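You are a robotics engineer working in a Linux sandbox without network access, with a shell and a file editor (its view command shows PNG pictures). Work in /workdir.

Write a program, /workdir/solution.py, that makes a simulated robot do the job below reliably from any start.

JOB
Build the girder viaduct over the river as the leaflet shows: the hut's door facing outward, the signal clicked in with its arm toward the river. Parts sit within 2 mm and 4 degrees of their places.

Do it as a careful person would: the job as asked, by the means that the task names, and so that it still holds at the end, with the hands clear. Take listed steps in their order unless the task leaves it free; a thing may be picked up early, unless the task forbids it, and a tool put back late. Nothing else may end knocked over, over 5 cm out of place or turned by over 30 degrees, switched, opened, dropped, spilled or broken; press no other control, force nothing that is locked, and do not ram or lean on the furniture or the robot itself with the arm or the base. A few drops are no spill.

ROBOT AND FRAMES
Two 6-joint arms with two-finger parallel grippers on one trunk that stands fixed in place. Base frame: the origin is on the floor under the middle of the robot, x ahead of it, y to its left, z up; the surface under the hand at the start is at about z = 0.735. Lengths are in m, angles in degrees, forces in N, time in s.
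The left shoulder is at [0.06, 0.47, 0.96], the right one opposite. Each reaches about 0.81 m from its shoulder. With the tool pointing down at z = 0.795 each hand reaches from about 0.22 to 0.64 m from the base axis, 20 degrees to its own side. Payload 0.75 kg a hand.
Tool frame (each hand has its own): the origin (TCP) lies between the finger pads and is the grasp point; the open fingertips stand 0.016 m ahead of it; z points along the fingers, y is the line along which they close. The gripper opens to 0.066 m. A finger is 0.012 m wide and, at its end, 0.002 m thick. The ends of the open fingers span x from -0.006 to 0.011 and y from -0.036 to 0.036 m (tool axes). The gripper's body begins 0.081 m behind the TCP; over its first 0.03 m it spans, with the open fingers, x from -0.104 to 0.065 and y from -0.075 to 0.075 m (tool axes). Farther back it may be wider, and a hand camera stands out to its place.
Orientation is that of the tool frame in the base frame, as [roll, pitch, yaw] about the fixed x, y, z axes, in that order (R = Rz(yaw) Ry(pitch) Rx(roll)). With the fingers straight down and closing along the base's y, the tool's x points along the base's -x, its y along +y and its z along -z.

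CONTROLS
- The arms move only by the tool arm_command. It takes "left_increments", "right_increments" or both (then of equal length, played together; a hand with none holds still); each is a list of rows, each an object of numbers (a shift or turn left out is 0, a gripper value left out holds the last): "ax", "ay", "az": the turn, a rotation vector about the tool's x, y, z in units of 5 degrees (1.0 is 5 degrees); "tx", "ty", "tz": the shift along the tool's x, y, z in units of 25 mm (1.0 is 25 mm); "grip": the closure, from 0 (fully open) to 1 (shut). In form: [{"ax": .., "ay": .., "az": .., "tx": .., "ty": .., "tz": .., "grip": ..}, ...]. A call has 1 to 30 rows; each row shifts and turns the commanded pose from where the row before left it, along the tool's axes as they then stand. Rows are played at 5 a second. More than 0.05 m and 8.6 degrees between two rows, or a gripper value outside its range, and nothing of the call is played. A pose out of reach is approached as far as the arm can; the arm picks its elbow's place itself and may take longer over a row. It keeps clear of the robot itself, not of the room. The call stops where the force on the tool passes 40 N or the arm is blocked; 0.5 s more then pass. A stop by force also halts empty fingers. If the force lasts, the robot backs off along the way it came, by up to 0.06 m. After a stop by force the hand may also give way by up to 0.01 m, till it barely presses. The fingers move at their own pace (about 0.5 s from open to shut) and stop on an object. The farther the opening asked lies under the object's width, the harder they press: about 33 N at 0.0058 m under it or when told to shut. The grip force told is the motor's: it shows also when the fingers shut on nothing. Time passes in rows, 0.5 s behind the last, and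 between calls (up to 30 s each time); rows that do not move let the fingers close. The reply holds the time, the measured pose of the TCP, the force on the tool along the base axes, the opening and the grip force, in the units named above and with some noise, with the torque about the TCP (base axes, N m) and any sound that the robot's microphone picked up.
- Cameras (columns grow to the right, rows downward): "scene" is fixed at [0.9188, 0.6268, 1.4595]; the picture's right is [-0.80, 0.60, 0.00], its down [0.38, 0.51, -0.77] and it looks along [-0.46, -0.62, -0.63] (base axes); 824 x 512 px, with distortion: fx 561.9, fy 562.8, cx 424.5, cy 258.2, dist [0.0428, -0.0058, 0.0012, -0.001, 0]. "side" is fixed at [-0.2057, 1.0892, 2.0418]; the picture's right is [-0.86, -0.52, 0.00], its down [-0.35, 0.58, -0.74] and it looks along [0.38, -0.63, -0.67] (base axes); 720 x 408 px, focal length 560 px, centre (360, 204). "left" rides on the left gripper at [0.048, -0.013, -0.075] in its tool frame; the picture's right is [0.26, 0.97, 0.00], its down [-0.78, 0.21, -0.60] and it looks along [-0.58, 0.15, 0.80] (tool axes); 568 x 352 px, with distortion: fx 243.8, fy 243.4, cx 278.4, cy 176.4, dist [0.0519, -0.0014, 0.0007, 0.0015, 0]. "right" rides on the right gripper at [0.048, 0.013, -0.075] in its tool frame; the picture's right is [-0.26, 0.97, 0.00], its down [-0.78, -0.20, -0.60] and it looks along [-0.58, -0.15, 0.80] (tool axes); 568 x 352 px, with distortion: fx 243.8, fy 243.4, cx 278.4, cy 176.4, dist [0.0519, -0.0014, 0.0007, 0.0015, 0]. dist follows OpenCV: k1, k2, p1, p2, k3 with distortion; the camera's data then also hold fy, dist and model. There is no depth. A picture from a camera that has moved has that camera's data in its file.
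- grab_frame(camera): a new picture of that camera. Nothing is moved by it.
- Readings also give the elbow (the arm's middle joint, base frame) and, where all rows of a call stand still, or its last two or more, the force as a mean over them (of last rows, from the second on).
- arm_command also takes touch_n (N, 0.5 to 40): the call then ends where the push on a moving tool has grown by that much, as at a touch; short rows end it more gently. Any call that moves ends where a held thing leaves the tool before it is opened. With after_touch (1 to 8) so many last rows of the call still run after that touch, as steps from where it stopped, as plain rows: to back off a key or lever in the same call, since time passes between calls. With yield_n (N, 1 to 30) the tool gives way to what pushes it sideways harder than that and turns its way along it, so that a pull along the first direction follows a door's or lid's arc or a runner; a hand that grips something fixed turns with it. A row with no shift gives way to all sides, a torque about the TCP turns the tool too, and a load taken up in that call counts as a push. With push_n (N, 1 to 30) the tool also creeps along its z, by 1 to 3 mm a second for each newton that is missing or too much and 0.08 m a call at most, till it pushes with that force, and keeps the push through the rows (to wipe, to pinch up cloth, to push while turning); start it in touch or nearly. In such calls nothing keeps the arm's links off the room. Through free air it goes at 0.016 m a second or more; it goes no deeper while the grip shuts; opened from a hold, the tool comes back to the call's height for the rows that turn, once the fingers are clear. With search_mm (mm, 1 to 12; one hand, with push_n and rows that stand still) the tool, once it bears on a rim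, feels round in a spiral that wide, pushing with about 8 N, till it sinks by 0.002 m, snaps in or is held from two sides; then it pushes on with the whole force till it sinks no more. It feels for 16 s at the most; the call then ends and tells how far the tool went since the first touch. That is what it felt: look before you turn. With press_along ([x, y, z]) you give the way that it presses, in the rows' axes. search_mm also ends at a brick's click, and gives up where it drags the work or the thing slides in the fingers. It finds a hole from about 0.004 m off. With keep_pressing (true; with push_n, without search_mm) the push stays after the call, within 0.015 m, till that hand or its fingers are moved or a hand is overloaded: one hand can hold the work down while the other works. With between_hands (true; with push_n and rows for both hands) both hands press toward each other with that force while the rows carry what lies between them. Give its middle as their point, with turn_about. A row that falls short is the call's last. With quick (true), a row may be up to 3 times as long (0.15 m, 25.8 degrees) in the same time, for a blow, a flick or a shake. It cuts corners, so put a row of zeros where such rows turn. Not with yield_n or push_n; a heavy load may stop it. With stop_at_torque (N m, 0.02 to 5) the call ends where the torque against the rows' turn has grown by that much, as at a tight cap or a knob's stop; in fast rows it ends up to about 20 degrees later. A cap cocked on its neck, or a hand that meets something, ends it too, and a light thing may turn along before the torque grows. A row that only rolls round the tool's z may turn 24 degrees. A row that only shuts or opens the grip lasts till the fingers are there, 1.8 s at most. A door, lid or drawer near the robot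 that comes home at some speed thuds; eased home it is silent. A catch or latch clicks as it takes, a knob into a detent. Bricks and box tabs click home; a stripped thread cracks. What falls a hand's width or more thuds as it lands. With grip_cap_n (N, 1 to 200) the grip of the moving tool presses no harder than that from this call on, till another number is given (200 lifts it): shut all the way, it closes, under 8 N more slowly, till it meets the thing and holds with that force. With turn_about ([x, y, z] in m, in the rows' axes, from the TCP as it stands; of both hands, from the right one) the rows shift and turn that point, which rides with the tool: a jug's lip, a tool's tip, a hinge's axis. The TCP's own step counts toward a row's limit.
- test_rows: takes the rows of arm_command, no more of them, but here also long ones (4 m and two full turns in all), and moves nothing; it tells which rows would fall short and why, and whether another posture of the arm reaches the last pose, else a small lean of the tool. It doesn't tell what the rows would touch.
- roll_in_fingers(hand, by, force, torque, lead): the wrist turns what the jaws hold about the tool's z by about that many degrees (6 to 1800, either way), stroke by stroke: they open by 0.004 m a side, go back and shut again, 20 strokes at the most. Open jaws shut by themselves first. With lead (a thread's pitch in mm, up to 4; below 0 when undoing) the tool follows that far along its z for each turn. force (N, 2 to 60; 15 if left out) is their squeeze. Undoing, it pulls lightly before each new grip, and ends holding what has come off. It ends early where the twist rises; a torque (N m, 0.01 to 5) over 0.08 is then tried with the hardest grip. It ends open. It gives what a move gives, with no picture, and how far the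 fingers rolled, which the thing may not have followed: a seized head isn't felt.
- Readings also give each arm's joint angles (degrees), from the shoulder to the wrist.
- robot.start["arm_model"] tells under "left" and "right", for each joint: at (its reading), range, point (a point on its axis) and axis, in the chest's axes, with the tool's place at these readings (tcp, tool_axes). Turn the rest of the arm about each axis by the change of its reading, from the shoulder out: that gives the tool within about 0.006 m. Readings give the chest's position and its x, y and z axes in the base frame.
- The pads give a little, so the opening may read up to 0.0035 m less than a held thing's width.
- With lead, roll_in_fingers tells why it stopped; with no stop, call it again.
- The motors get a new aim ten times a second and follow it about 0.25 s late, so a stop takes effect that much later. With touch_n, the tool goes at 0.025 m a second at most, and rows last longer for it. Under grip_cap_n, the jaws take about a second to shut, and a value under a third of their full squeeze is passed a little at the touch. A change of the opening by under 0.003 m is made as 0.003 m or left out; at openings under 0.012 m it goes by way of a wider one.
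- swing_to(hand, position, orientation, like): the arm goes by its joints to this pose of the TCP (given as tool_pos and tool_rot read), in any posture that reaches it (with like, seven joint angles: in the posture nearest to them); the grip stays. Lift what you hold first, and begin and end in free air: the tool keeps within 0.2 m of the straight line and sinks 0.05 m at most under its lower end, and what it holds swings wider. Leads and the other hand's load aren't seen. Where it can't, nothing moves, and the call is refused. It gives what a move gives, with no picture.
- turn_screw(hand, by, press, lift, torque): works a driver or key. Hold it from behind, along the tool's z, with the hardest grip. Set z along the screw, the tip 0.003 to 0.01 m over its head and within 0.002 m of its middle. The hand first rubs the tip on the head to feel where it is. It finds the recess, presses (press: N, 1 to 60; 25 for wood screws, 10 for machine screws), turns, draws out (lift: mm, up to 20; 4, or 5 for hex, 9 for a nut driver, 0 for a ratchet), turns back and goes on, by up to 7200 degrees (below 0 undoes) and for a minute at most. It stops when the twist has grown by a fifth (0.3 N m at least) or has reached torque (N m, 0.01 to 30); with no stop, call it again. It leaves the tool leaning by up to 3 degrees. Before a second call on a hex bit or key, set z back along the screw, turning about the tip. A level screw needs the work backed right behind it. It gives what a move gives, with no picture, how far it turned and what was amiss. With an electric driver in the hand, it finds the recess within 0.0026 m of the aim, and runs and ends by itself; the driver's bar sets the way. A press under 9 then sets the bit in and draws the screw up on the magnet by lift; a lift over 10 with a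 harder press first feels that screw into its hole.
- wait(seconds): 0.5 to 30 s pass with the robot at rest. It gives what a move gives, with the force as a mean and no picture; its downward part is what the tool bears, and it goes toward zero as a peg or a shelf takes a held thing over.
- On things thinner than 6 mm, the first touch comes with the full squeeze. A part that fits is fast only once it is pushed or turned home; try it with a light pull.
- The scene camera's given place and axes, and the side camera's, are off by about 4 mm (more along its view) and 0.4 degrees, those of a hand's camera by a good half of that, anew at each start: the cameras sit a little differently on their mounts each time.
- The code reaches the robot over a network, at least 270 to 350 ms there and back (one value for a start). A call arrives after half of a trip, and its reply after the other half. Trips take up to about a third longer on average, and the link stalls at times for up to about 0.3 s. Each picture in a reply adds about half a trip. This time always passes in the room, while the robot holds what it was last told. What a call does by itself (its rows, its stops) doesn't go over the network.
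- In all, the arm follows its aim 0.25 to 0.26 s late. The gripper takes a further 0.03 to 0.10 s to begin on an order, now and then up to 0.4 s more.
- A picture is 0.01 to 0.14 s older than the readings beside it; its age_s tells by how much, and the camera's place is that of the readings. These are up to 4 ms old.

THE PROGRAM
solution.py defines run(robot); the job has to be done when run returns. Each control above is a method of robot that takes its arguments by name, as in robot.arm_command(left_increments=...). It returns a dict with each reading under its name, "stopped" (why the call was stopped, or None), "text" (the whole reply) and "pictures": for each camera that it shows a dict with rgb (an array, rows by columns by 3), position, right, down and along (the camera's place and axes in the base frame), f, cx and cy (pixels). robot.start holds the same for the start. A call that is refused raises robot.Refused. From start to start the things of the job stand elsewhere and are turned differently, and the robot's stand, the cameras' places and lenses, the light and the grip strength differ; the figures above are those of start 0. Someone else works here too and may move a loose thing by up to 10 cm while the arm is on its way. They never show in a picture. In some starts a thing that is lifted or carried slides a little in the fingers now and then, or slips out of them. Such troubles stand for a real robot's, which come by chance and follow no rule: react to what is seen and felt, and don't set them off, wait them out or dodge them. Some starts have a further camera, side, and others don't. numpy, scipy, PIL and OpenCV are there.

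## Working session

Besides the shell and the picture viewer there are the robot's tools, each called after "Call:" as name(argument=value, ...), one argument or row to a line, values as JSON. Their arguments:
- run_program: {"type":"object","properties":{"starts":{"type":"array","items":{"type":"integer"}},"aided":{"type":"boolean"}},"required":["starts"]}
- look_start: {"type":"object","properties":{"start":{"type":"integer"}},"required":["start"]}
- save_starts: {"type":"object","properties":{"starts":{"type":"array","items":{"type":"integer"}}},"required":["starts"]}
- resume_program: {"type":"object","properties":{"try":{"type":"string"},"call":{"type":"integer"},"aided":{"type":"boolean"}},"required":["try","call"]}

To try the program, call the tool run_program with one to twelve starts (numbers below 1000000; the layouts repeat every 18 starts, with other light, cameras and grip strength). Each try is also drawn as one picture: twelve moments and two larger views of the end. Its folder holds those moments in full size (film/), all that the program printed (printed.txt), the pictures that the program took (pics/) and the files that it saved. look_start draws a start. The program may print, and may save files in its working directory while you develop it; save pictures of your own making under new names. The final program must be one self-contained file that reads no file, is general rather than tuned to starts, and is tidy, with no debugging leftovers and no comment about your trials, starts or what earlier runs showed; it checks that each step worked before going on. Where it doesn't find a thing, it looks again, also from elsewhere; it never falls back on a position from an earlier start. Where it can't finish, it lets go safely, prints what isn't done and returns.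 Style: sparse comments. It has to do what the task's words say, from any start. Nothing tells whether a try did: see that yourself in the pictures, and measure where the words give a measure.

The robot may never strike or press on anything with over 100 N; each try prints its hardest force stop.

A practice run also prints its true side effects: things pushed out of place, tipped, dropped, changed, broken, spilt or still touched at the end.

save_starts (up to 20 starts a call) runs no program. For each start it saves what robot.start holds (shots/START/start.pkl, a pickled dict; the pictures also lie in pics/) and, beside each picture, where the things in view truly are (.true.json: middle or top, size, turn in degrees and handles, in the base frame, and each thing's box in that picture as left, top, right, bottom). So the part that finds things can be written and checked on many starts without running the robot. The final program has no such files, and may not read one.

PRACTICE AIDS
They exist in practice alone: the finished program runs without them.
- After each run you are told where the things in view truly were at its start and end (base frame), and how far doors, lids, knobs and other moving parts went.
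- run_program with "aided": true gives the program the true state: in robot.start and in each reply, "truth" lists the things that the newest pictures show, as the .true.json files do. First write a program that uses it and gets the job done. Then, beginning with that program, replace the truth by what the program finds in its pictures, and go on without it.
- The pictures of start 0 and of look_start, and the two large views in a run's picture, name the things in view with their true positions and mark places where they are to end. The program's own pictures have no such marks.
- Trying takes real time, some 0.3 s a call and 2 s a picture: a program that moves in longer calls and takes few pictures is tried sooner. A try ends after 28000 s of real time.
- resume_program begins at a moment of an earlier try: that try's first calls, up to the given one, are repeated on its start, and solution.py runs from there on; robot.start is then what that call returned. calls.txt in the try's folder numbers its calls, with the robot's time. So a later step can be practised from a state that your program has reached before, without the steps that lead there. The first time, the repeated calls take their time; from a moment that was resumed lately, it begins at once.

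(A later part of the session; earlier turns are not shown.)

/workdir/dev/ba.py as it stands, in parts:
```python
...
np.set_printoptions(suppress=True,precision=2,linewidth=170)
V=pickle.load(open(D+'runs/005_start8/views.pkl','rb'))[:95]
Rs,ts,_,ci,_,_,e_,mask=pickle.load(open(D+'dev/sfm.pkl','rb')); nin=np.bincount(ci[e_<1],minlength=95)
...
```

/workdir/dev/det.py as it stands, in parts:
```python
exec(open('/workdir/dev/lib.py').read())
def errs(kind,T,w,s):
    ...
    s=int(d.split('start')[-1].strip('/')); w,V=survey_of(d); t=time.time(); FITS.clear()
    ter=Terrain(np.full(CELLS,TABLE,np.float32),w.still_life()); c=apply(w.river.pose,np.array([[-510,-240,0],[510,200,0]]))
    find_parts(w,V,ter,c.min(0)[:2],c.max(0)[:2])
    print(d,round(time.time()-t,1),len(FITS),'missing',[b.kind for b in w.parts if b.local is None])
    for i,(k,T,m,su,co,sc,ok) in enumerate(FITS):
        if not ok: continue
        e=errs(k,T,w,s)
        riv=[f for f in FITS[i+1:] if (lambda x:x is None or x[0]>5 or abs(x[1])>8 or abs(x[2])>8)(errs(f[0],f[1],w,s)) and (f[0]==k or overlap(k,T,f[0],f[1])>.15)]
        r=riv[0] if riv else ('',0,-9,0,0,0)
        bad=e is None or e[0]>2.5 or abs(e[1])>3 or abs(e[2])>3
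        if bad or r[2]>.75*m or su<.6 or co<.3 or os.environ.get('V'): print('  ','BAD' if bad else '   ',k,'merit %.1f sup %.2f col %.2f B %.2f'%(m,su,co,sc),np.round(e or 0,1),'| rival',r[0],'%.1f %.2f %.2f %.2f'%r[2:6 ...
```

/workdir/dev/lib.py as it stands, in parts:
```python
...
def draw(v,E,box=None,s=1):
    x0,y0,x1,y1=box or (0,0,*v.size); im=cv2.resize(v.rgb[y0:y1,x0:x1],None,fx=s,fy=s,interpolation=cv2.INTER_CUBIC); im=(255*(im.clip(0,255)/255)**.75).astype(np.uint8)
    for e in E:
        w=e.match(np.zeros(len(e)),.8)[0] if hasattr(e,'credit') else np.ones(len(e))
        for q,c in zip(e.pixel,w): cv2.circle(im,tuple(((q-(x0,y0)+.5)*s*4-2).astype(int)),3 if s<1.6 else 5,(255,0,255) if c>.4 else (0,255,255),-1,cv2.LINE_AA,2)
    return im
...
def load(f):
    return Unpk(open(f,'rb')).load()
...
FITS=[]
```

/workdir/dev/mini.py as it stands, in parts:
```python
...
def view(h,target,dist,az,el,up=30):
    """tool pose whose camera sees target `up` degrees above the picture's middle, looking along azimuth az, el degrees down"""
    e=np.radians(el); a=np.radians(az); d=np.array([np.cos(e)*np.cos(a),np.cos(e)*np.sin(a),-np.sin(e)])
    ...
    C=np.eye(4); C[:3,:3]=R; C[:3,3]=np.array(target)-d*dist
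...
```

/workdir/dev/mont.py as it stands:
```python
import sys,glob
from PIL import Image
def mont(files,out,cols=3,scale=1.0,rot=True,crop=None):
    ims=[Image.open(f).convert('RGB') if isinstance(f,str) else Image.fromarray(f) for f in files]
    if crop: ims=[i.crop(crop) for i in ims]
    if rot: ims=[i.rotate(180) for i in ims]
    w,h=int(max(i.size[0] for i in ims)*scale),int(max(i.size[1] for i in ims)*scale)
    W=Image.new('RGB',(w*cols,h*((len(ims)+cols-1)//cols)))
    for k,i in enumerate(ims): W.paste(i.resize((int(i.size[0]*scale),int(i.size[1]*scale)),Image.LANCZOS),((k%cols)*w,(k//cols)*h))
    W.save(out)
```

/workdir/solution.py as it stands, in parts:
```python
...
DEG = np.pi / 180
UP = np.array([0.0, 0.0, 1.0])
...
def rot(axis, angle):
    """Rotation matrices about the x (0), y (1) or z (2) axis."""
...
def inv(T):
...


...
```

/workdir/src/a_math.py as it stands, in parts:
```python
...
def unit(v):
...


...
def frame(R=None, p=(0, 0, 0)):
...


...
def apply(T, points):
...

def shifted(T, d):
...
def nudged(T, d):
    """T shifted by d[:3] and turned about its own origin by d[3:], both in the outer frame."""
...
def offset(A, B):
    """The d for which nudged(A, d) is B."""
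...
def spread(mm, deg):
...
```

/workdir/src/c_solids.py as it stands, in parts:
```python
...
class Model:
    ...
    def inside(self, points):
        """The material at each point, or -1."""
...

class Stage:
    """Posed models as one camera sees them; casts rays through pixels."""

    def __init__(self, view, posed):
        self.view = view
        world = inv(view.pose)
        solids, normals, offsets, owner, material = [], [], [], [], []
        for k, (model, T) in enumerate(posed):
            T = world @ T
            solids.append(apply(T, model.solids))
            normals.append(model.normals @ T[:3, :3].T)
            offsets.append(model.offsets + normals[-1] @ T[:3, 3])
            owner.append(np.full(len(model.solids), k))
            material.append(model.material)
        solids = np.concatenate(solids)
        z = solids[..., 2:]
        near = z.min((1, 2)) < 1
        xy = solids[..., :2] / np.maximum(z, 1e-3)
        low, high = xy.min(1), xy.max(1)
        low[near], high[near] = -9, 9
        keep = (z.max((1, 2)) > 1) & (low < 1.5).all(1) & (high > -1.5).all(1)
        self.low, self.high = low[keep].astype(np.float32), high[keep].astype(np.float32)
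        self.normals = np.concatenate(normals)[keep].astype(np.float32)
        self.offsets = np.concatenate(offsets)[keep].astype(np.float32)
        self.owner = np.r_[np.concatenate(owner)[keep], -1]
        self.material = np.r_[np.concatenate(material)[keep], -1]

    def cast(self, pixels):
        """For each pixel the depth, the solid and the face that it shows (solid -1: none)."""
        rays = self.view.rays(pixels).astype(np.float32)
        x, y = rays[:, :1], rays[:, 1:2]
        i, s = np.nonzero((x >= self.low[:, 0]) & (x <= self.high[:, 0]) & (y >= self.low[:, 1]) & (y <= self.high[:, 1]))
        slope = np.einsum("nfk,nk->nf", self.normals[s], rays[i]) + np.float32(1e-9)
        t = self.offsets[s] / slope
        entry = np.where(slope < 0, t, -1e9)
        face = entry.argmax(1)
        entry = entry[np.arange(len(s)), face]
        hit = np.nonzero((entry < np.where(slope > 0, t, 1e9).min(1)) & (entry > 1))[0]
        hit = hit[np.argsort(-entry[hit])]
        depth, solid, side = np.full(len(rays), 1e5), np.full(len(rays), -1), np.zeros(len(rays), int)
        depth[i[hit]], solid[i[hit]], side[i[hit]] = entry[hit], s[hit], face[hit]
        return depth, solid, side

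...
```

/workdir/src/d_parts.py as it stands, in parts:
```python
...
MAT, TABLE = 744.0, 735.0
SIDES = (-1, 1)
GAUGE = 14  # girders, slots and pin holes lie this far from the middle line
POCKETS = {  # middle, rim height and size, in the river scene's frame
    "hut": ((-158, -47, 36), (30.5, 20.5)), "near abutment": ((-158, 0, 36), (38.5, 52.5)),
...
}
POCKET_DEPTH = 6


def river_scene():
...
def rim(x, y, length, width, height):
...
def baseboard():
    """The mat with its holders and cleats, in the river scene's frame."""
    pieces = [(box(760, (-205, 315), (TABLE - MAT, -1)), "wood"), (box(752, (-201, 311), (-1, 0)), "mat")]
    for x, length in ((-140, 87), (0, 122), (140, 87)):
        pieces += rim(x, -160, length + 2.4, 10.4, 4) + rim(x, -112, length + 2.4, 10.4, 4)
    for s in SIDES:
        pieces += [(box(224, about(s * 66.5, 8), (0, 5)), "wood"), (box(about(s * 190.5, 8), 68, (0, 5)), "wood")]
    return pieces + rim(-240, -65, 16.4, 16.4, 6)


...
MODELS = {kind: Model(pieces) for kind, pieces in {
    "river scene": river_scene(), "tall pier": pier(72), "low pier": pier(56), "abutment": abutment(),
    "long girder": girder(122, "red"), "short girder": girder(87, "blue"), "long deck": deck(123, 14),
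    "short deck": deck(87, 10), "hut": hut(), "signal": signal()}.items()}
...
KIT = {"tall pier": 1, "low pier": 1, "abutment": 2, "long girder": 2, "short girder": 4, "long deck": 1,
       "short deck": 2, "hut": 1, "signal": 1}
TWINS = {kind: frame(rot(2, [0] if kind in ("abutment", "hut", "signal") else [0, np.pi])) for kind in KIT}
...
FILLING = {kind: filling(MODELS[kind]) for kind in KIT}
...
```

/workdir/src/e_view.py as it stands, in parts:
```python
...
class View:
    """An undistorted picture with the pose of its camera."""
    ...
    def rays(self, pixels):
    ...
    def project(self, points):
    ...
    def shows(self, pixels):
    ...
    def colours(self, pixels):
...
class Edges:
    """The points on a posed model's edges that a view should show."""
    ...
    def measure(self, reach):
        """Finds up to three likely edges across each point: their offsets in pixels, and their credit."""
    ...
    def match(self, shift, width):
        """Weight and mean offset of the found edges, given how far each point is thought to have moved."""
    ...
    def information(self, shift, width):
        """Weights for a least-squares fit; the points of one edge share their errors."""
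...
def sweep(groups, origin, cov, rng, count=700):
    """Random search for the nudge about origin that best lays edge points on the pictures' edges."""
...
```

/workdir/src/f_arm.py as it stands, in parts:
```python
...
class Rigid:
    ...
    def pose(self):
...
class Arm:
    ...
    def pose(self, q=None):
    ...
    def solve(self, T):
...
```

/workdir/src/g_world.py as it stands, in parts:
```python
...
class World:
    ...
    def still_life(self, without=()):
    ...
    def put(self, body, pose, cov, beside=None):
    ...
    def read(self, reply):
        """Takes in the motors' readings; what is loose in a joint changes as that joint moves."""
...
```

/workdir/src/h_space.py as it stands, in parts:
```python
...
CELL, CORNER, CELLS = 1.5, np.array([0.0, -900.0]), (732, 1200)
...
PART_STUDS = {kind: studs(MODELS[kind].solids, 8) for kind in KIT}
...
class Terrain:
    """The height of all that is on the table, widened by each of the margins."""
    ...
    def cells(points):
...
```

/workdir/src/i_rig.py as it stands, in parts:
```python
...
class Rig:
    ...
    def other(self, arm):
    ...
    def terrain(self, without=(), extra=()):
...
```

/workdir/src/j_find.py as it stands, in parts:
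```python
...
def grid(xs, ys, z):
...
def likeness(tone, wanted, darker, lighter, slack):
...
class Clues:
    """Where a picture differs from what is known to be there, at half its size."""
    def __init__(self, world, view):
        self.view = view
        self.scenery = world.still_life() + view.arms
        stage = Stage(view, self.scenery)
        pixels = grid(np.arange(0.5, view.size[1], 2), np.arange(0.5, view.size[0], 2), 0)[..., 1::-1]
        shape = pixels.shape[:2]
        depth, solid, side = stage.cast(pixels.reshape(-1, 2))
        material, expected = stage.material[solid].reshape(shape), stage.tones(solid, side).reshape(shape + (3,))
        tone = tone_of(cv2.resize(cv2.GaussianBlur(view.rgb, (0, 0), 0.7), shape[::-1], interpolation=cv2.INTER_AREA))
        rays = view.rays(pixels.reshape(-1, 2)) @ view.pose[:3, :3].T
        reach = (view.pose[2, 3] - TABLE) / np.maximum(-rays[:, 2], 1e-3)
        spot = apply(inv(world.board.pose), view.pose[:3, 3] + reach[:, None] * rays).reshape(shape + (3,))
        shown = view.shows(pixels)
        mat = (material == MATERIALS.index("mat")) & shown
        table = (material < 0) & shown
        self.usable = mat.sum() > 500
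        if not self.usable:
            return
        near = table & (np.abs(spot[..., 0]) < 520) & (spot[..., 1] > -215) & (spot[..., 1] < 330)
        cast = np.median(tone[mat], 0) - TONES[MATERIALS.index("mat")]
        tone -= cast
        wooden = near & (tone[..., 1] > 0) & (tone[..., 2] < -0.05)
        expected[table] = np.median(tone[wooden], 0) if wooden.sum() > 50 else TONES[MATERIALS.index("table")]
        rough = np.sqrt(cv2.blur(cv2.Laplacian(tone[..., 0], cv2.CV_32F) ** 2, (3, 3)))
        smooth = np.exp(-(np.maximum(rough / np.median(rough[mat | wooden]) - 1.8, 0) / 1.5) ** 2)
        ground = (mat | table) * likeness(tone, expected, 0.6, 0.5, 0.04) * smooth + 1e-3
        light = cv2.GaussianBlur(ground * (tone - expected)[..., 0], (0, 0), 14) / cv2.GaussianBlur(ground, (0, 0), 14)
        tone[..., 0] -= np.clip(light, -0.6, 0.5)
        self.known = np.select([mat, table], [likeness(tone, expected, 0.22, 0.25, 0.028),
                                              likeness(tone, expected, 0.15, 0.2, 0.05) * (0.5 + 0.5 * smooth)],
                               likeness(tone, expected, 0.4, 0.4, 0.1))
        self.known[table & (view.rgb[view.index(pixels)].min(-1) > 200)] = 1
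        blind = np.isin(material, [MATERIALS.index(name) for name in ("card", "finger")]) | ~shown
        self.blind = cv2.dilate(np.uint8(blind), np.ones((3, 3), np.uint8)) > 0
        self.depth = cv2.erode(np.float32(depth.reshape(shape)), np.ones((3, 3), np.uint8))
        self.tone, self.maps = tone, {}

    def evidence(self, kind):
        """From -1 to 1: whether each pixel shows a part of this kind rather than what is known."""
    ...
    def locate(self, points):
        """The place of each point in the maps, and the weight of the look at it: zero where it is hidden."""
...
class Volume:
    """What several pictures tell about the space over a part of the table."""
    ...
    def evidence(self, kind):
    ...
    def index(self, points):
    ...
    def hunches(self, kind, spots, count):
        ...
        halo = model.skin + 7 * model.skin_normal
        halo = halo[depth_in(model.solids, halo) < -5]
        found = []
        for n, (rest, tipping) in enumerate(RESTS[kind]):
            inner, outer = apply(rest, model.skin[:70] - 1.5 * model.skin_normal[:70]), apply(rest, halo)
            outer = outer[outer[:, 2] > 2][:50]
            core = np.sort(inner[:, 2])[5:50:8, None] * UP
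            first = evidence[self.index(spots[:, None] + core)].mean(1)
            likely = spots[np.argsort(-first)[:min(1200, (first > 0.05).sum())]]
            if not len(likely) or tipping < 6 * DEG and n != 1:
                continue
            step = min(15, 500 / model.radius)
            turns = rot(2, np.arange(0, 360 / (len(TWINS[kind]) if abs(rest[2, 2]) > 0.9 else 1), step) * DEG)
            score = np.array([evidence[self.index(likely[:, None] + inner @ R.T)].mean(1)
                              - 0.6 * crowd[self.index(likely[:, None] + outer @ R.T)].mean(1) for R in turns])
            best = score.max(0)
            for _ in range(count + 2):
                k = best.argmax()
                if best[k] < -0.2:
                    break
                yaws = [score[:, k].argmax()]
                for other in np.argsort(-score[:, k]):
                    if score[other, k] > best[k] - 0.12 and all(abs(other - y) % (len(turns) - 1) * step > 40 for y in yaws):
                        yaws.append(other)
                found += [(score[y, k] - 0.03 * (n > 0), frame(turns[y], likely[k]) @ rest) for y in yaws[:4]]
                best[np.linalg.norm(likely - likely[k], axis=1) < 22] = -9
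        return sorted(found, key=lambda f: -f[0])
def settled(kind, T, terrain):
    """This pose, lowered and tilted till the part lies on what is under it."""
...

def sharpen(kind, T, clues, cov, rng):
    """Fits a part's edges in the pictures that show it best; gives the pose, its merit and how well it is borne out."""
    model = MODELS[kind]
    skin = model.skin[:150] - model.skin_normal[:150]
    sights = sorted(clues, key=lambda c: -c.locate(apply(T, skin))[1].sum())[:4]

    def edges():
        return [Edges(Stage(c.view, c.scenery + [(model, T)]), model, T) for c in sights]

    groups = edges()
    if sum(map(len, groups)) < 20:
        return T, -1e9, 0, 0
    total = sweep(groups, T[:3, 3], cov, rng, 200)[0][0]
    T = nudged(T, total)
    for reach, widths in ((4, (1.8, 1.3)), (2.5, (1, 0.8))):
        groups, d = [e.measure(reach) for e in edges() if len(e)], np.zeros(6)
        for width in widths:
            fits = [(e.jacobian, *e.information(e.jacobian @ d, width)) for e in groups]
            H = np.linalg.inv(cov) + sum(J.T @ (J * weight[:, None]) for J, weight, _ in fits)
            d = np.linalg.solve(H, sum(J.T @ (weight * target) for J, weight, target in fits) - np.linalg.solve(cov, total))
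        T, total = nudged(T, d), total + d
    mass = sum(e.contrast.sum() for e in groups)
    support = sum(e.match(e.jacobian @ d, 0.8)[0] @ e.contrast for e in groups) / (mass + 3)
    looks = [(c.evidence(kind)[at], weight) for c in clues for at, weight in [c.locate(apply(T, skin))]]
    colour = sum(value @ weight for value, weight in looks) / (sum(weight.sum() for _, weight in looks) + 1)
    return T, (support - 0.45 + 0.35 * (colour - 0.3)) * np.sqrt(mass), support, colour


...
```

View /tmp/a.png

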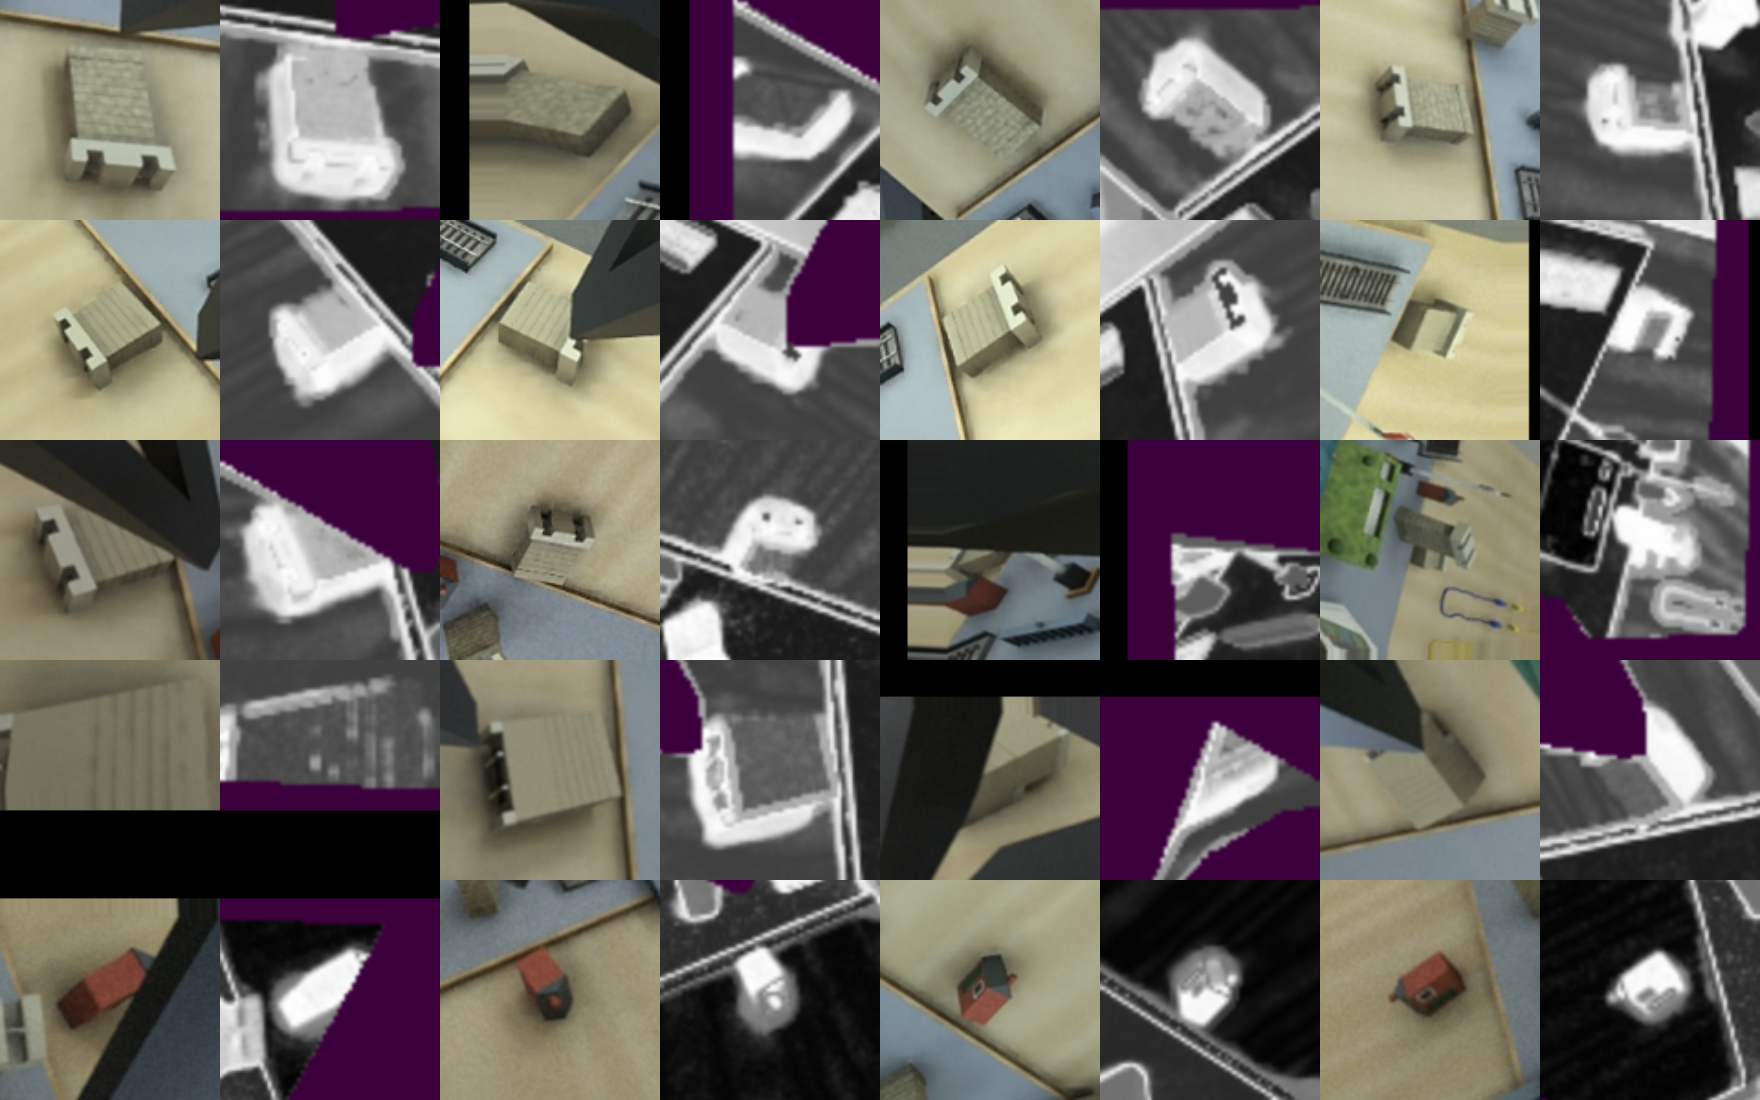

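```bash
cd /workdir; python - <<'E'
p='/workdir/src/c_solids.py'; s=open(p).read()
old=s[s.index("class Stage:"):s.index("    def cast(")]
s=s.replace(old,'''class Stage:
    """Posed models as one camera sees them, perhaps added to another stage; casts rays through pixels."""

    def __init__(self, view, posed, backdrop=None):
        self.view = view
        world = inv(view.pose)
        rows = []
        for model, T in posed:
            T = world @ T
            normals = model.normals @ T[:3, :3].T
            rows.append((apply(T, model.solids), normals, model.offsets + normals @ T[:3, 3], model.material))
        solids, normals, offsets, material = map(np.concatenate, zip(*rows))
        z = solids[..., 2:]
        near = z.min((1, 2)) < 1
        xy = solids[..., :2] / np.maximum(z, 1e-3)
        low, high = xy.min(1), xy.max(1)
        low[near], high[near] = -9, 9
        keep = (z.max((1, 2)) > 1) & (low < 1.5).all(1) & (high > -1.5).all(1)
        self.tables = [np.float32(table[keep]) for table in (low, high, normals, offsets, material)]
        if backdrop:
            self.tables = [np.concatenate(pair) for pair in zip(self.tables, backdrop.tables)]
        self.low, self.high, self.normals, self.offsets, material = self.tables
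        self.material = np.r_[material, -1].astype(int)

''')
s=s.replace('''        i, s = np.nonzero((x >= self.low[:, 0]) & (x <= self.high[:, 0]) & (y >= self.low[:, 1]) & (y <= self.high[:, 1]))
''','''        some = np.nonzero(((self.high >= rays[:, :2].min(0, initial=9)) & (self.low <= rays[:, :2].max(0, initial=-9))).all(1))[0]
        low, high = self.low[some].T, self.high[some].T
        i, s = np.nonzero((x >= low[0]) & (x <= high[0]) & (y >= low[1]) & (y <= high[1]))
        s = some[s]
''')
open(p,'w').write(s)

p='/workdir/src/j_find.py'; s=open(p).read()
s=s.replace('''        self.scenery = world.still_life() + view.arms
        stage = Stage(view, self.scenery)
''','''        stage = self.stage = Stage(view, world.still_life() + view.arms)
''')
s=s.replace('''        table = (material < 0) & shown
''','''        beyond = (material < 0) & ((np.abs(spot[..., 0]) > 750) | (spot[..., 1] < -232) | (spot[..., 1] > 450))
        table = (material < 0) & shown & ~beyond
''').replace('''"finger")]) | ~shown''','''"finger")]) | beyond | ~shown''')
s=s.replace("likeness(tone, expected, 0.15, 0.2, 0.05) * (0.5 + 0.5 * smooth)]","likeness(tone, expected, 0.2, 0.2, 0.05) * (0.3 + 0.7 * smooth)]")
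s=s.replace("(first > 0.05).sum()","(first > -0.15).sum()").replace("if best[k] < -0.2:","if best[k] < -0.3:")
s=s[:s.index("def sharpen(")]
s+='''class Fit:
    """A part laid on the edges in the pictures that show it best, and how well they bear it out."""

    def __init__(self, kind, T, clues, terrain, rng):
        self.kind, self.pose, self.merit, self.support, self.colour = kind, T, -1e9, 0, 0
        model = MODELS[kind]
        skin = model.skin[:150] - model.skin_normal[:150]
        sights = sorted(clues, key=lambda c: -c.locate(apply(T, skin[:30]))[1].sum())[:4]
        points = apply(T, PART_STUDS[kind])
        ground = terrain.bare[terrain.cells(points)]
        cov = spread((3, 3, 0.5), (0.7, 0.7, 6))
        if np.ptp(ground) < 1 or abs(np.quantile(ground, 0.4) - MAT) < 0.5 and ground.max() < MAT + 7:
            T = shifted(T, (np.quantile(ground, 0.4) - points[:, 2].min()) * UP)
        else:
            T, cov = settled(kind, T, terrain), spread((3, 3, 2.5), (4, 4, 6))

        def edges():
            return [e for e in (Edges(Stage(c.view, [(model, T)], c.stage), model, T) for c in sights) if len(e)]

        groups = edges()
        if sum(map(len, groups)) < 20:
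            return
        total = sweep(groups, T[:3, 3], cov, rng, 160)[0][0]
        T = nudged(T, total)
        for reach, widths in ((4, (1.8, 1.3)), (2.5, (1, 0.8))):
            groups, d = [e.measure(reach) for e in edges()], np.zeros(6)
            for width in widths:
                fits = [(e.jacobian, *e.information(e.jacobian @ d, width)) for e in groups]
                H = np.linalg.inv(cov) + sum(J.T @ (J * weight[:, None]) for J, weight, _ in fits)
                d = np.linalg.solve(H, sum(J.T @ (weight * target) for J, weight, target in fits) - np.linalg.solve(cov, total))
            T, total = nudged(T, d), total + d
        mass = sum(e.contrast.sum() for e in groups)
        looks = [(c.evidence(kind)[at], weight) for c in clues for at, weight in [c.locate(apply(T, skin))]]
        self.pose = T
        self.support = sum(e.match(e.jacobian @ d, 0.8)[0] @ e.contrast for e in groups) / (mass + 3)
        self.colour = sum(value @ weight for value, weight in looks) / (sum(weight.sum() for _, weight in looks) + 1)
        self.merit = (self.support - 0.45 + 0.25 * (self.colour - 0.3)) * np.sqrt(mass)

    def lookalikes(self):
        """Other poses that a picture could confuse with this one."""
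        if "deck" in self.kind or "girder" in self.kind:
            return [self.pose @ frame(None, (s * 8, 0, 0)) for s in SIDES]
        centre = apply(self.pose, FILLING[self.kind]).mean(0)
        turns = range(45, 360, 45) if self.kind == "signal" else (90, 180, 270)
        poses = [frame(R, centre - R @ centre) @ self.pose for R in rot(2, np.array(turns) * DEG)]
        if self.pose[2, 2] < 0.7:
            poses += [self.pose @ frame(rot(2, turn * DEG)) for turn in (90, 180, 270)]
        return poses

    def overlaps(self, other):
        pairs = ((self, other), (other, self))
        return np.linalg.norm((self.pose - other.pose)[:3, 3]) < 130 and any(
            (MODELS[a.kind].inside(apply(inv(a.pose) @ b.pose, FILLING[b.kind][:200])) >= 0).mean() > 0.15 for a, b in pairs)


def allot(fits, lost, found):
    """The best fits that do not overlap, one for each lost part at most."""
    chosen = {}
    for fit in sorted(fits, key=lambda f: -f.merit):
        body = next((b for b in lost if b.kind == fit.kind and b not in chosen), None)
        if body and fit.merit > 0 and not any(fit.overlaps(other) for other in found + list(chosen.values())):
            chosen[body] = fit
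    return chosen


def find_parts(world, views, terrain, low, high, sure):
    """Looks between these corners for the parts whose places are not known; puts those that it is sure of, and gives the others' best fits."""
    clues = [c for c in (Clues(world, view) for view in views) if c.usable]
    lost = [b for b in world.parts if b.local is None]
    found = [b for b in world.parts if b.local is not None]
    volume = Volume(clues, (*low, TABLE + 1.5), (*high, MAT + 100))
    spots = grid(np.arange(low[0], high[0], 4), np.arange(low[1], high[1], 4), 0).reshape(-1, 3)
    spots = spots[apply(inv(world.board.pose), spots)[:, 1] > -228]
    spots[:, 2] = cv2.erode(terrain.bare, np.ones((5, 5), np.uint8))[terrain.cells(spots)]
    fits = []
    for kind in dict.fromkeys(b.kind for b in lost):
        count = sum(b.kind == kind for b in lost)
        hunches = [T for _, T in volume.hunches(kind, spots, count)][:4 * count + (4 if len(lost) > 5 else 14)]
        if kind == "signal":
            hunches.append(world.board.pose @ frame(None, HOLDER))
        fits += [Fit(kind, T, clues, terrain, world.rng) for T in hunches]
    doubtful = list(allot(fits, lost, found).values())
    doubtful += [max(rivals, key=lambda f: f.merit) for kind in KIT for fit in doubtful if kind != fit.kind and kind[-4:] == fit.kind[-4:]
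                 for rivals in [[f for f in fits if f.kind == kind and f.overlaps(fit)]] if rivals]
    for fit in doubtful:
        fits += [Fit(fit.kind, T, clues, terrain, world.rng) for T in fit.lookalikes()]
    chosen = allot(fits, lost, found)
    FITS[:] = [fits, chosen]  #dev
    for body, fit in chosen.items():
        if fit.support > sure and fit.colour > 0:
            world.put(body, fit.pose, spread(0.8, 1.2), world.river)
    return volume, [fit for body, fit in chosen.items() if body.local is None]
'''
open(p,'w').write(s)
p='/workdir/src/d_parts.py'; s=open(p).read()
s=s.replace("POCKET_DEPTH = 6\n","POCKET_DEPTH = 6\nHOLDER = (-240, -65, 0)  # the signal's, on the board\n").replace("rim(-240, -65, 16.4, 16.4, 6)","rim(*HOLDER[:2], 16.4, 16.4, 6)")
open(p,'w').write(s)
s=open('/workdir/dev/det.py').read()
s=s[:s.index("    ter=Terrain(")]+'''    c=apply(w.river.pose,np.array([[-510,-240,0],[510,200,0]]))
    for sure in (.7,.62):
        if all(b.local is not None for b in w.parts): break
        ter=Terrain(np.full(CELLS,TABLE,np.float32),w.still_life())
        find_parts(w,V,ter,c.min(0)[:2],c.max(0)[:2],sure); fits,chosen=FITS
        print(d,sure,round(time.time()-t,1),len(fits),'missing',[b.kind for b in w.parts if b.local is None])
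        for b,f in chosen.items():
            e=errs(f.kind,f.pose,w,s)
            riv=sorted([g for g in fits if g is not f and g.overlaps(f) and (g.kind!=f.kind or min(np.linalg.norm(offset(f.pose@S,g.pose)*(1,1,1,40,40,40)) for S in TWINS[f.kind])>6)],key=lambda g:-g.merit)
            bad=e is None or e[0]>3.3 or abs(e[1])>3 or abs(e[2])>3
            if bad or riv and riv[0].merit>.9*f.merit or b.local is None or sure<.7 or os.environ.get('V'):
                print('  ','BAD' if bad else '   ','put' if b.local is not None else '   ',f.kind,'merit %.1f sup %.2f col %.2f'%(f.merit,f.support,f.colour),np.round(e or 0,1),'| rival',*([riv[0].kind,'%.1f %.2f'%(riv[0].merit,riv[0].support)] if riv else []))
'''
open('/workdir/dev/det.py','w').write(s)
E
export OMP_NUM_THREADS=1 OPENBLAS_NUM_THREADS=1; (python dev/det.py runs/010_start{0,1,3} >/tmp/o1 2>&1 & python dev/det.py runs/010_start{6,7,11} >/tmp/o2 2>&1; wait); cat /tmp/o1 /tmp/o2
```

```text
runs/010_start0 0.7 20.5 141 missing ['tall pier', 'signal']
       put short deck merit 14.4 sup 0.82 col 0.90 [ 0.4  0.3 -0.3  0. ] | rival short deck 13.2 0.77
       put low pier merit 8.3 sup 0.75 col 0.85 [ 0.5  0.4 -0.1  0. ] | rival tall pier 7.7 0.74
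           signal merit 4.5 sup 0.69 col 0.55 [0.7 0.3 0.2 0. ] | rival signal 3.0 0.60
runs/010_start0 0.62 29.2 50 missing []
       put tall pier merit 6.6 sup 0.73 col 0.68 [ 1.2 -0.1  0.  87. ] | rival tall pier 3.2 0.55
       put signal merit 4.6 sup 0.69 col 0.56 [0.7 0.3 0.4 0. ] | rival signal 3.2 0.61
runs/010_start1 0.7 20.7 153 missing ['low pier', 'abutment', 'signal']
       put long deck merit 19.3 sup 0.83 col 0.93 [0.4 0.1 0.2 0. ] | rival long deck 18.0 0.80
   BAD     signal merit 4.2 sup 0.66 col 0.56 [1.6 0.7 6.  0. ] | rival signal 2.4 0.57
   BAD     low pier merit 3.7 sup 0.56 col 0.82 [802.6  -4.1   0.   86. ] | rival low pier 3.6 0.54
runs/010_start1 0.62 31.8 71 missing []
       put abutment merit 9.6 sup 0.78 col 0.78 [ 0.9  0.4  0.  15. ] | rival abutment 7.8 0.71
       put low pier merit 6.3 sup 0.76 col 0.71 [ 1.3  0.5  0.  86. ] | rival low pier 3.1 0.56
   BAD put signal merit 4.4 sup 0.67 col 0.58 [1.4 0.6 5.8 0. ] | rival signal 2.6 0.57
runs/010_start3 0.7 19.6 140 missing ['tall pier', 'long girder', 'hut', 'signal']
       put long deck merit 18.2 sup 0.80 col 0.91 [0.9 0.3 0.4 7. ] | rival long deck 16.6 0.76
           signal merit 4.3 sup 0.64 col 0.60 [ 0.7  0.3 -0.1  0. ] | rival signal 3.3 0.60
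runs/010_start3 0.62 31.4 88 missing []
       put tall pier merit 9.2 sup 0.77 col 0.89 [0.4 0.2 0.6 0. ] | rival tall pier 4.2 0.56
       put long girder merit 7.1 sup 0.78 col 0.60 [ 0.7  0.4 -0.3  0. ] | rival long girder 4.0 0.64
       put hut merit 5.6 sup 0.76 col 0.65 [ 0.8  0.1 -0.3  0. ] | rival hut 4.1 0.67
       put signal merit 4.3 sup 0.64 col 0.60 [ 0.8  0.4 -0.   0. ] | rival signal 3.4 0.60
runs/010_start6 0.7 20.8 146 missing ['low pier', 'abutment', 'long girder', 'hut', 'signal']
           signal merit 4.4 sup 0.67 col 0.57 [ 1.2  0.4 -1.2  0. ] | rival signal 2.8 0.58
           long girder merit 4.3 sup 0.69 col 0.65 [0.5 2.5 0.  0. ] | rival long girder 2.7 0.60
           hut merit 3.8 sup 0.63 col 0.72 [ 0.7  0.6 -0.2  0. ] | rival hut 3.5 0.61
   BAD     low pier merit 1.7 sup 0.51 col 0.61 [12.4  0.1  0.  86. ] | rival low pier 1.7 0.48
runs/010_start6 0.62 33.7 112 missing []
       put abutment merit 8.3 sup 0.77 col 0.77 [ 0.4 -0.1 -0.  15. ] | rival abutment 5.5 0.61
       put low pier merit 5.5 sup 0.72 col 0.75 [ 0.9  0.3  0.  86. ] | rival low pier 3.3 0.60
       put hut merit 5.3 sup 0.76 col 0.75 [ 0.5  0.7 -0.4  0. ] | rival hut 4.2 0.65
       put signal merit 4.5 sup 0.67 col 0.58 [ 1.4  0.4 -1.3  0. ] | rival signal 3.0 0.60
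       put long girder merit 4.3 sup 0.69 col 0.65 [0.4 0.1 0.  0. ] | rival long girder 3.2 0.64
runs/010_start7 0.7 19.8 143 missing ['abutment', 'signal']
   BAD     signal merit 4.2 sup 0.69 col 0.54 [10.7  0.7 83.8  0. ] | rival signal 3.7 0.64
runs/010_start7 0.62 28.5 50 missing []
   BAD put signal merit 4.2 sup 0.69 col 0.55 [10.6  0.6 83.3  0. ] | rival signal 4.0 0.65
       put abutment merit 3.8 sup 0.70 col 0.39 [ 0.9 -0.   0.  90. ] | rival abutment 2.8 0.63
runs/010_start11 0.7 20.5 144 missing ['hut', 'signal']
           signal merit 3.8 sup 0.64 col 0.60 [0.7 0.8 0.8 0. ] | rival signal 2.7 0.59
runs/010_start11 0.62 28.9 50 missing []
       put hut merit 4.7 sup 0.70 col 0.68 [ 1.1 -0.5  0.  88. ] | rival hut 4.4 0.69
       put signal merit 3.8 sup 0.65 col 0.59 [0.7 1.  0.1 0. ] | rival signal 2.6 0.58
```

```bash
cd /workdir; cat > /tmp/m.py <<'E'
exec(open('/workdir/dev/lib.py').read())
V=pickle.load(open(D+'runs/005_start8/views.pkl','rb'))[:95]; cams,poses=pickle.load(open('/tmp/ekf.pkl','rb'))
kinds=['river scene','board']+[k for k,c in KIT.items() for _ in range(c)]
ims=[]
for kind,n,zc,r in (('signal',8,95,22),('hut',4,22,26),('short girder',4,12,40)):
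    T=poses[kinds.index(kind)]; m=MODELS[kind]; c=[]
    for (tag,h,pic,rd,cmd),P in zip(V,cams):
        v=View(pic,P); px,d=v.project(apply(T,np.array([[0,0,zc]])))
        if d[0]>30 and 40<px[0,0]<528 and 30<px[0,1]<175: c.append((d[0],v,px[0]))
    c.sort(key=lambda x:x[0])
    for d,v,px in c[:n]:
        e=Edges(Stage(v,[(m,T)]),m,T).measure(2.5); R=int(r*v.f/d); x,y=px.astype(int); x0,y0=max(x-R,0),max(y-R,0)
        ims.append(cv2.resize(draw(v,[e],(x0,y0,x0+2*R,y0+2*R),440/(2*R)),(440,440)))
mont(ims,'/tmp/a.png',cols=4)
E
python /tmp/m.py
```

```text
(no output)
```

View /tmp/a.png

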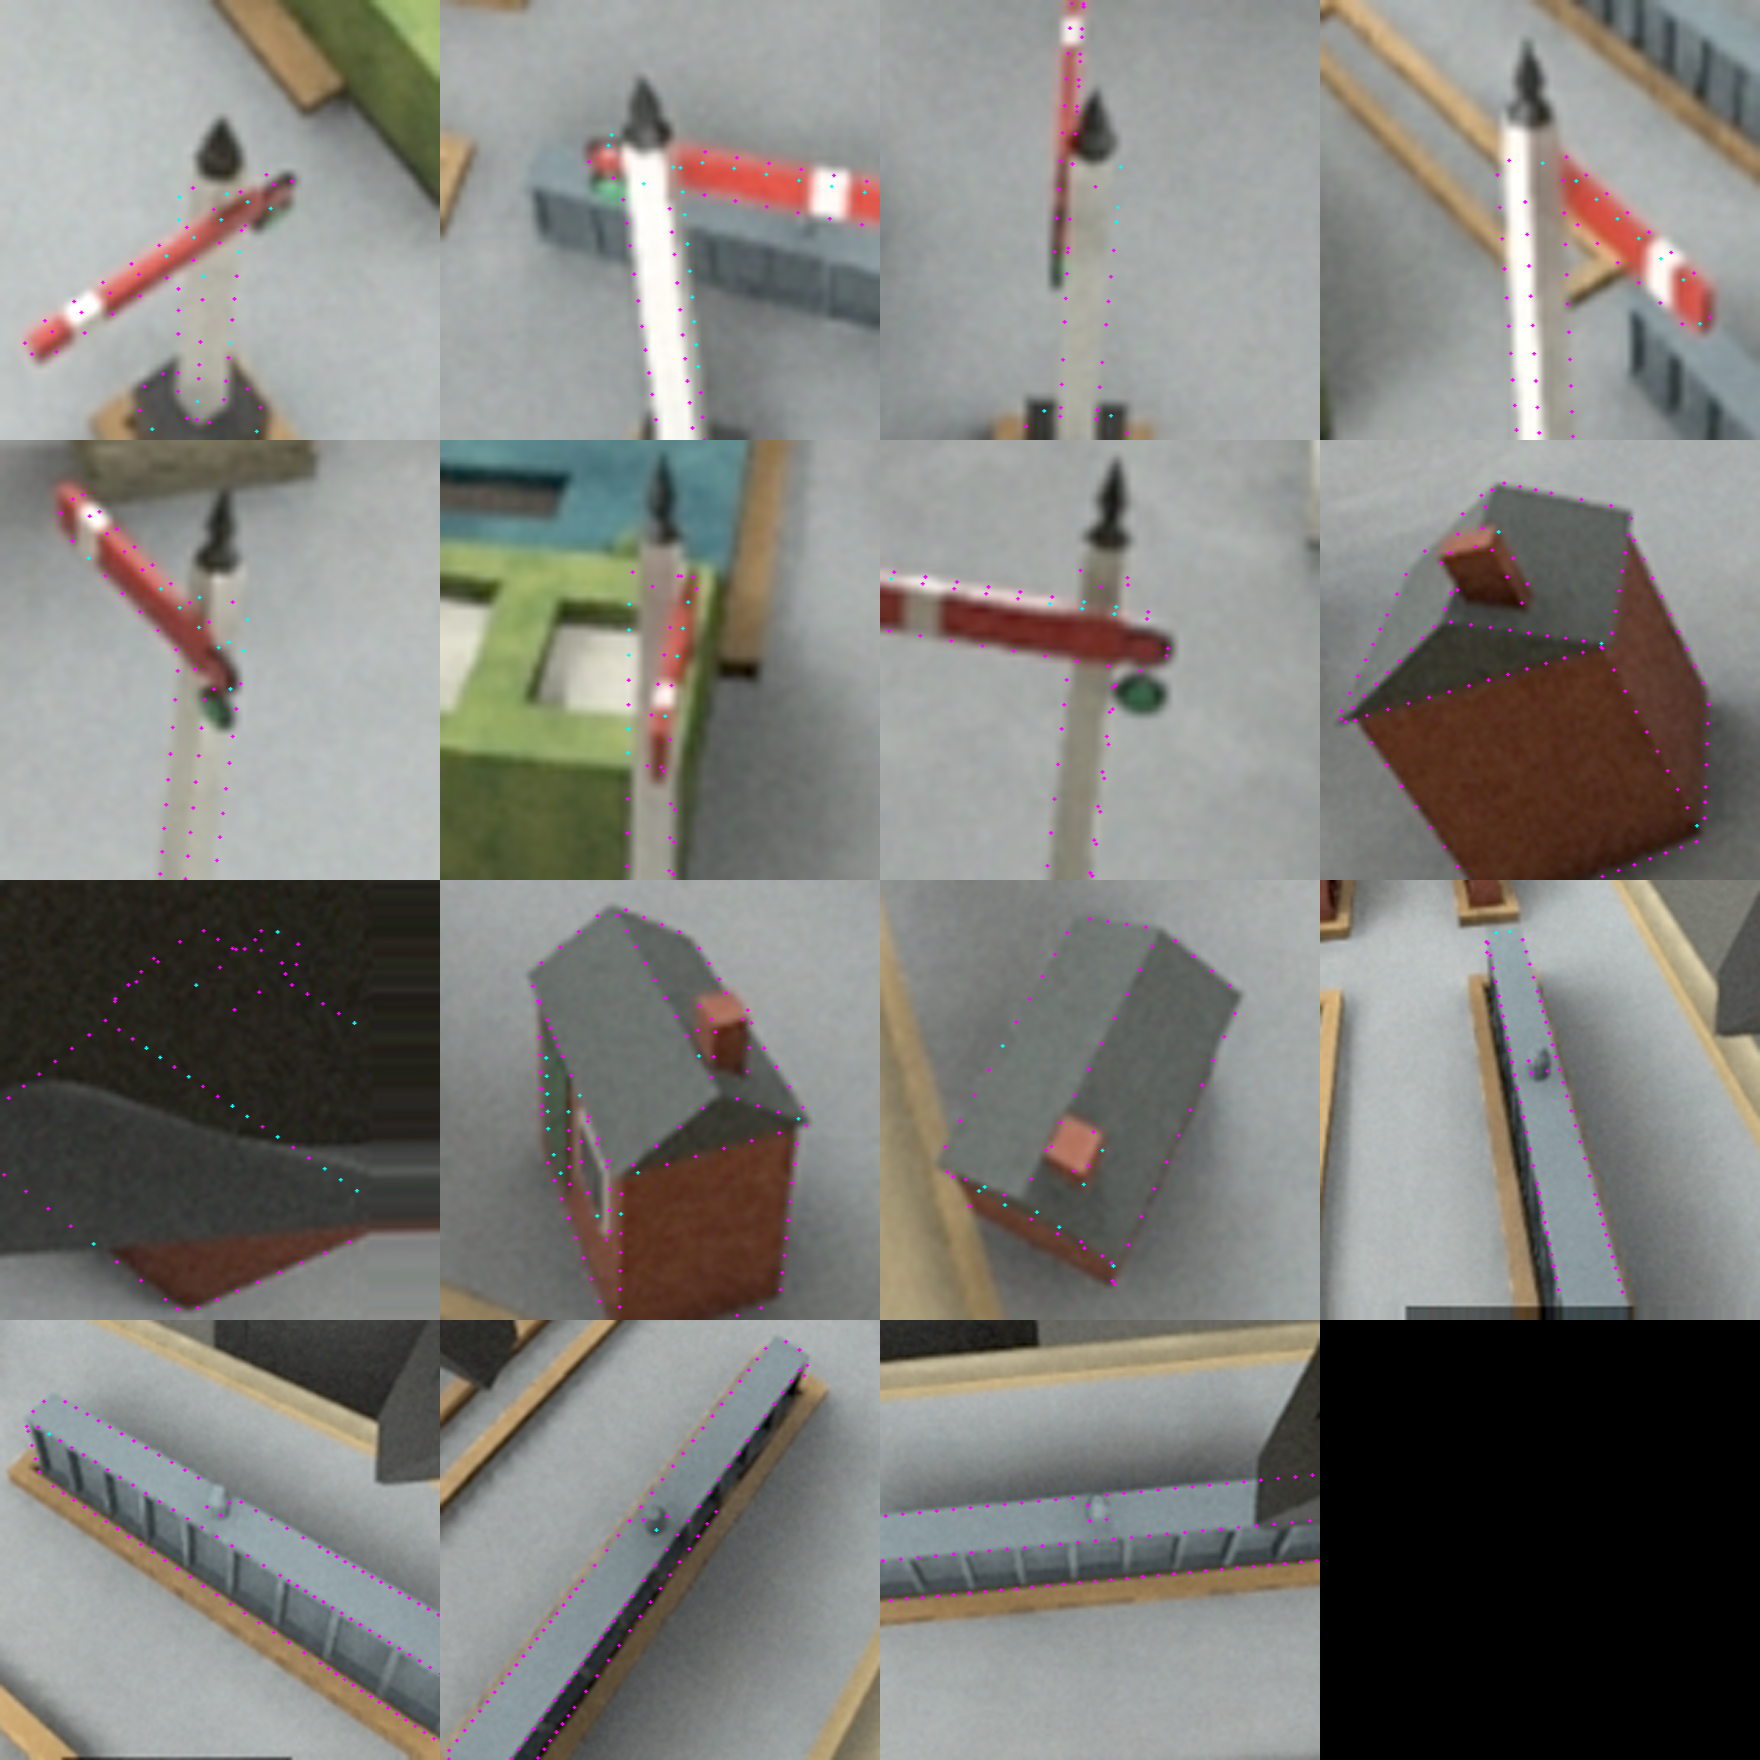

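```bash
cd /workdir; cat > /tmp/m.py <<'E'
exec(open('/workdir/dev/lib.py').read())
V=pickle.load(open(D+'runs/005_start8/views.pkl','rb'))[:95]; cams,poses=pickle.load(open('/tmp/ekf.pkl','rb'))
kinds=['river scene','board']+[k for k,c in KIT.items() for _ in range(c)]
def rect(T,a,b,n,off,ra,rb,N,s,mind=.45):
    c=[]; A,B=np.meshgrid(np.arange(*ra,1/s),np.arange(*rb,1/s)[::-1]); P=np.zeros(A.shape+(3,)); P[...,a]=A; P[...,b]=B
    for (tag,h,pic,rd,cmd),C in zip(V,cams):
        v=View(pic,C); e=apply(inv(T),C[None,:3,3])[0]-P.mean((0,1)); Q=P.copy(); Q[...,n]=off(np.sign(e[n]))
        px,d=v.project(apply(T,Q.reshape(-1,3))); m=px.mean(0)
        if d.min()>30 and v.shows(px).all() and px[:,1].max()<190 and abs(unit(e)[n])>mind: c.append((d.mean()/abs(unit(e)[n]),v.colours(px.reshape(A.shape+(2,))),np.sign(e[n])))
    c.sort(key=lambda x:x[0]); out=[]
    for d,im,sg in c[:N]:
        im=(255*(im.clip(0,255)/255)**.7).astype(np.uint8)
        for x in range(int(np.ceil(ra[0]/5))*5,int(ra[1]),5):
            for z in range(int(np.ceil(rb[0]/5))*5,int(rb[1]),5):
                p=(int((x-ra[0])*s),int((rb[1]-z)*s)); cv2.drawMarker(im,p,(255,255,0) if x%10 or z%10 else (0,255,255),0,7)
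        cv2.putText(im,'%+d %d'%(sg,d),(3,14),0,.5,(255,0,255)); out.append(im)
    return out
T=poses[kinds.index('signal')]; print(T); T=frame(rot(2,np.arctan2(T[1,0],T[0,0])),T[:3,3])
ims=rect(T,0,2,1,lambda s:-2.8,(-26,14),(82,122),4,11)+rect(T,1,2,0,lambda s:0,(-20,20),(82,122),4,11)+rect(T,0,2,1,lambda s:7*s,(-20,20),(-4,36),4,11)
ims+=rect(poses[kinds.index('short girder')],0,2,1,lambda s:4*s,(-48,-8),(-8,32),2,11)+rect(poses[kinds.index('long girder')],0,2,1,lambda s:4*s,(24,64),(-8,32),2,11)
mont(ims,'/tmp/a.png',cols=4,rot=False)
E
python /tmp/m.py
```

```text
[[ -0.     1.     0.   390.03]
 [ -1.    -0.     0.   189.98]
 [  0.    -0.     1.   743.9 ]
 [  0.     0.     0.     1.  ]]
```

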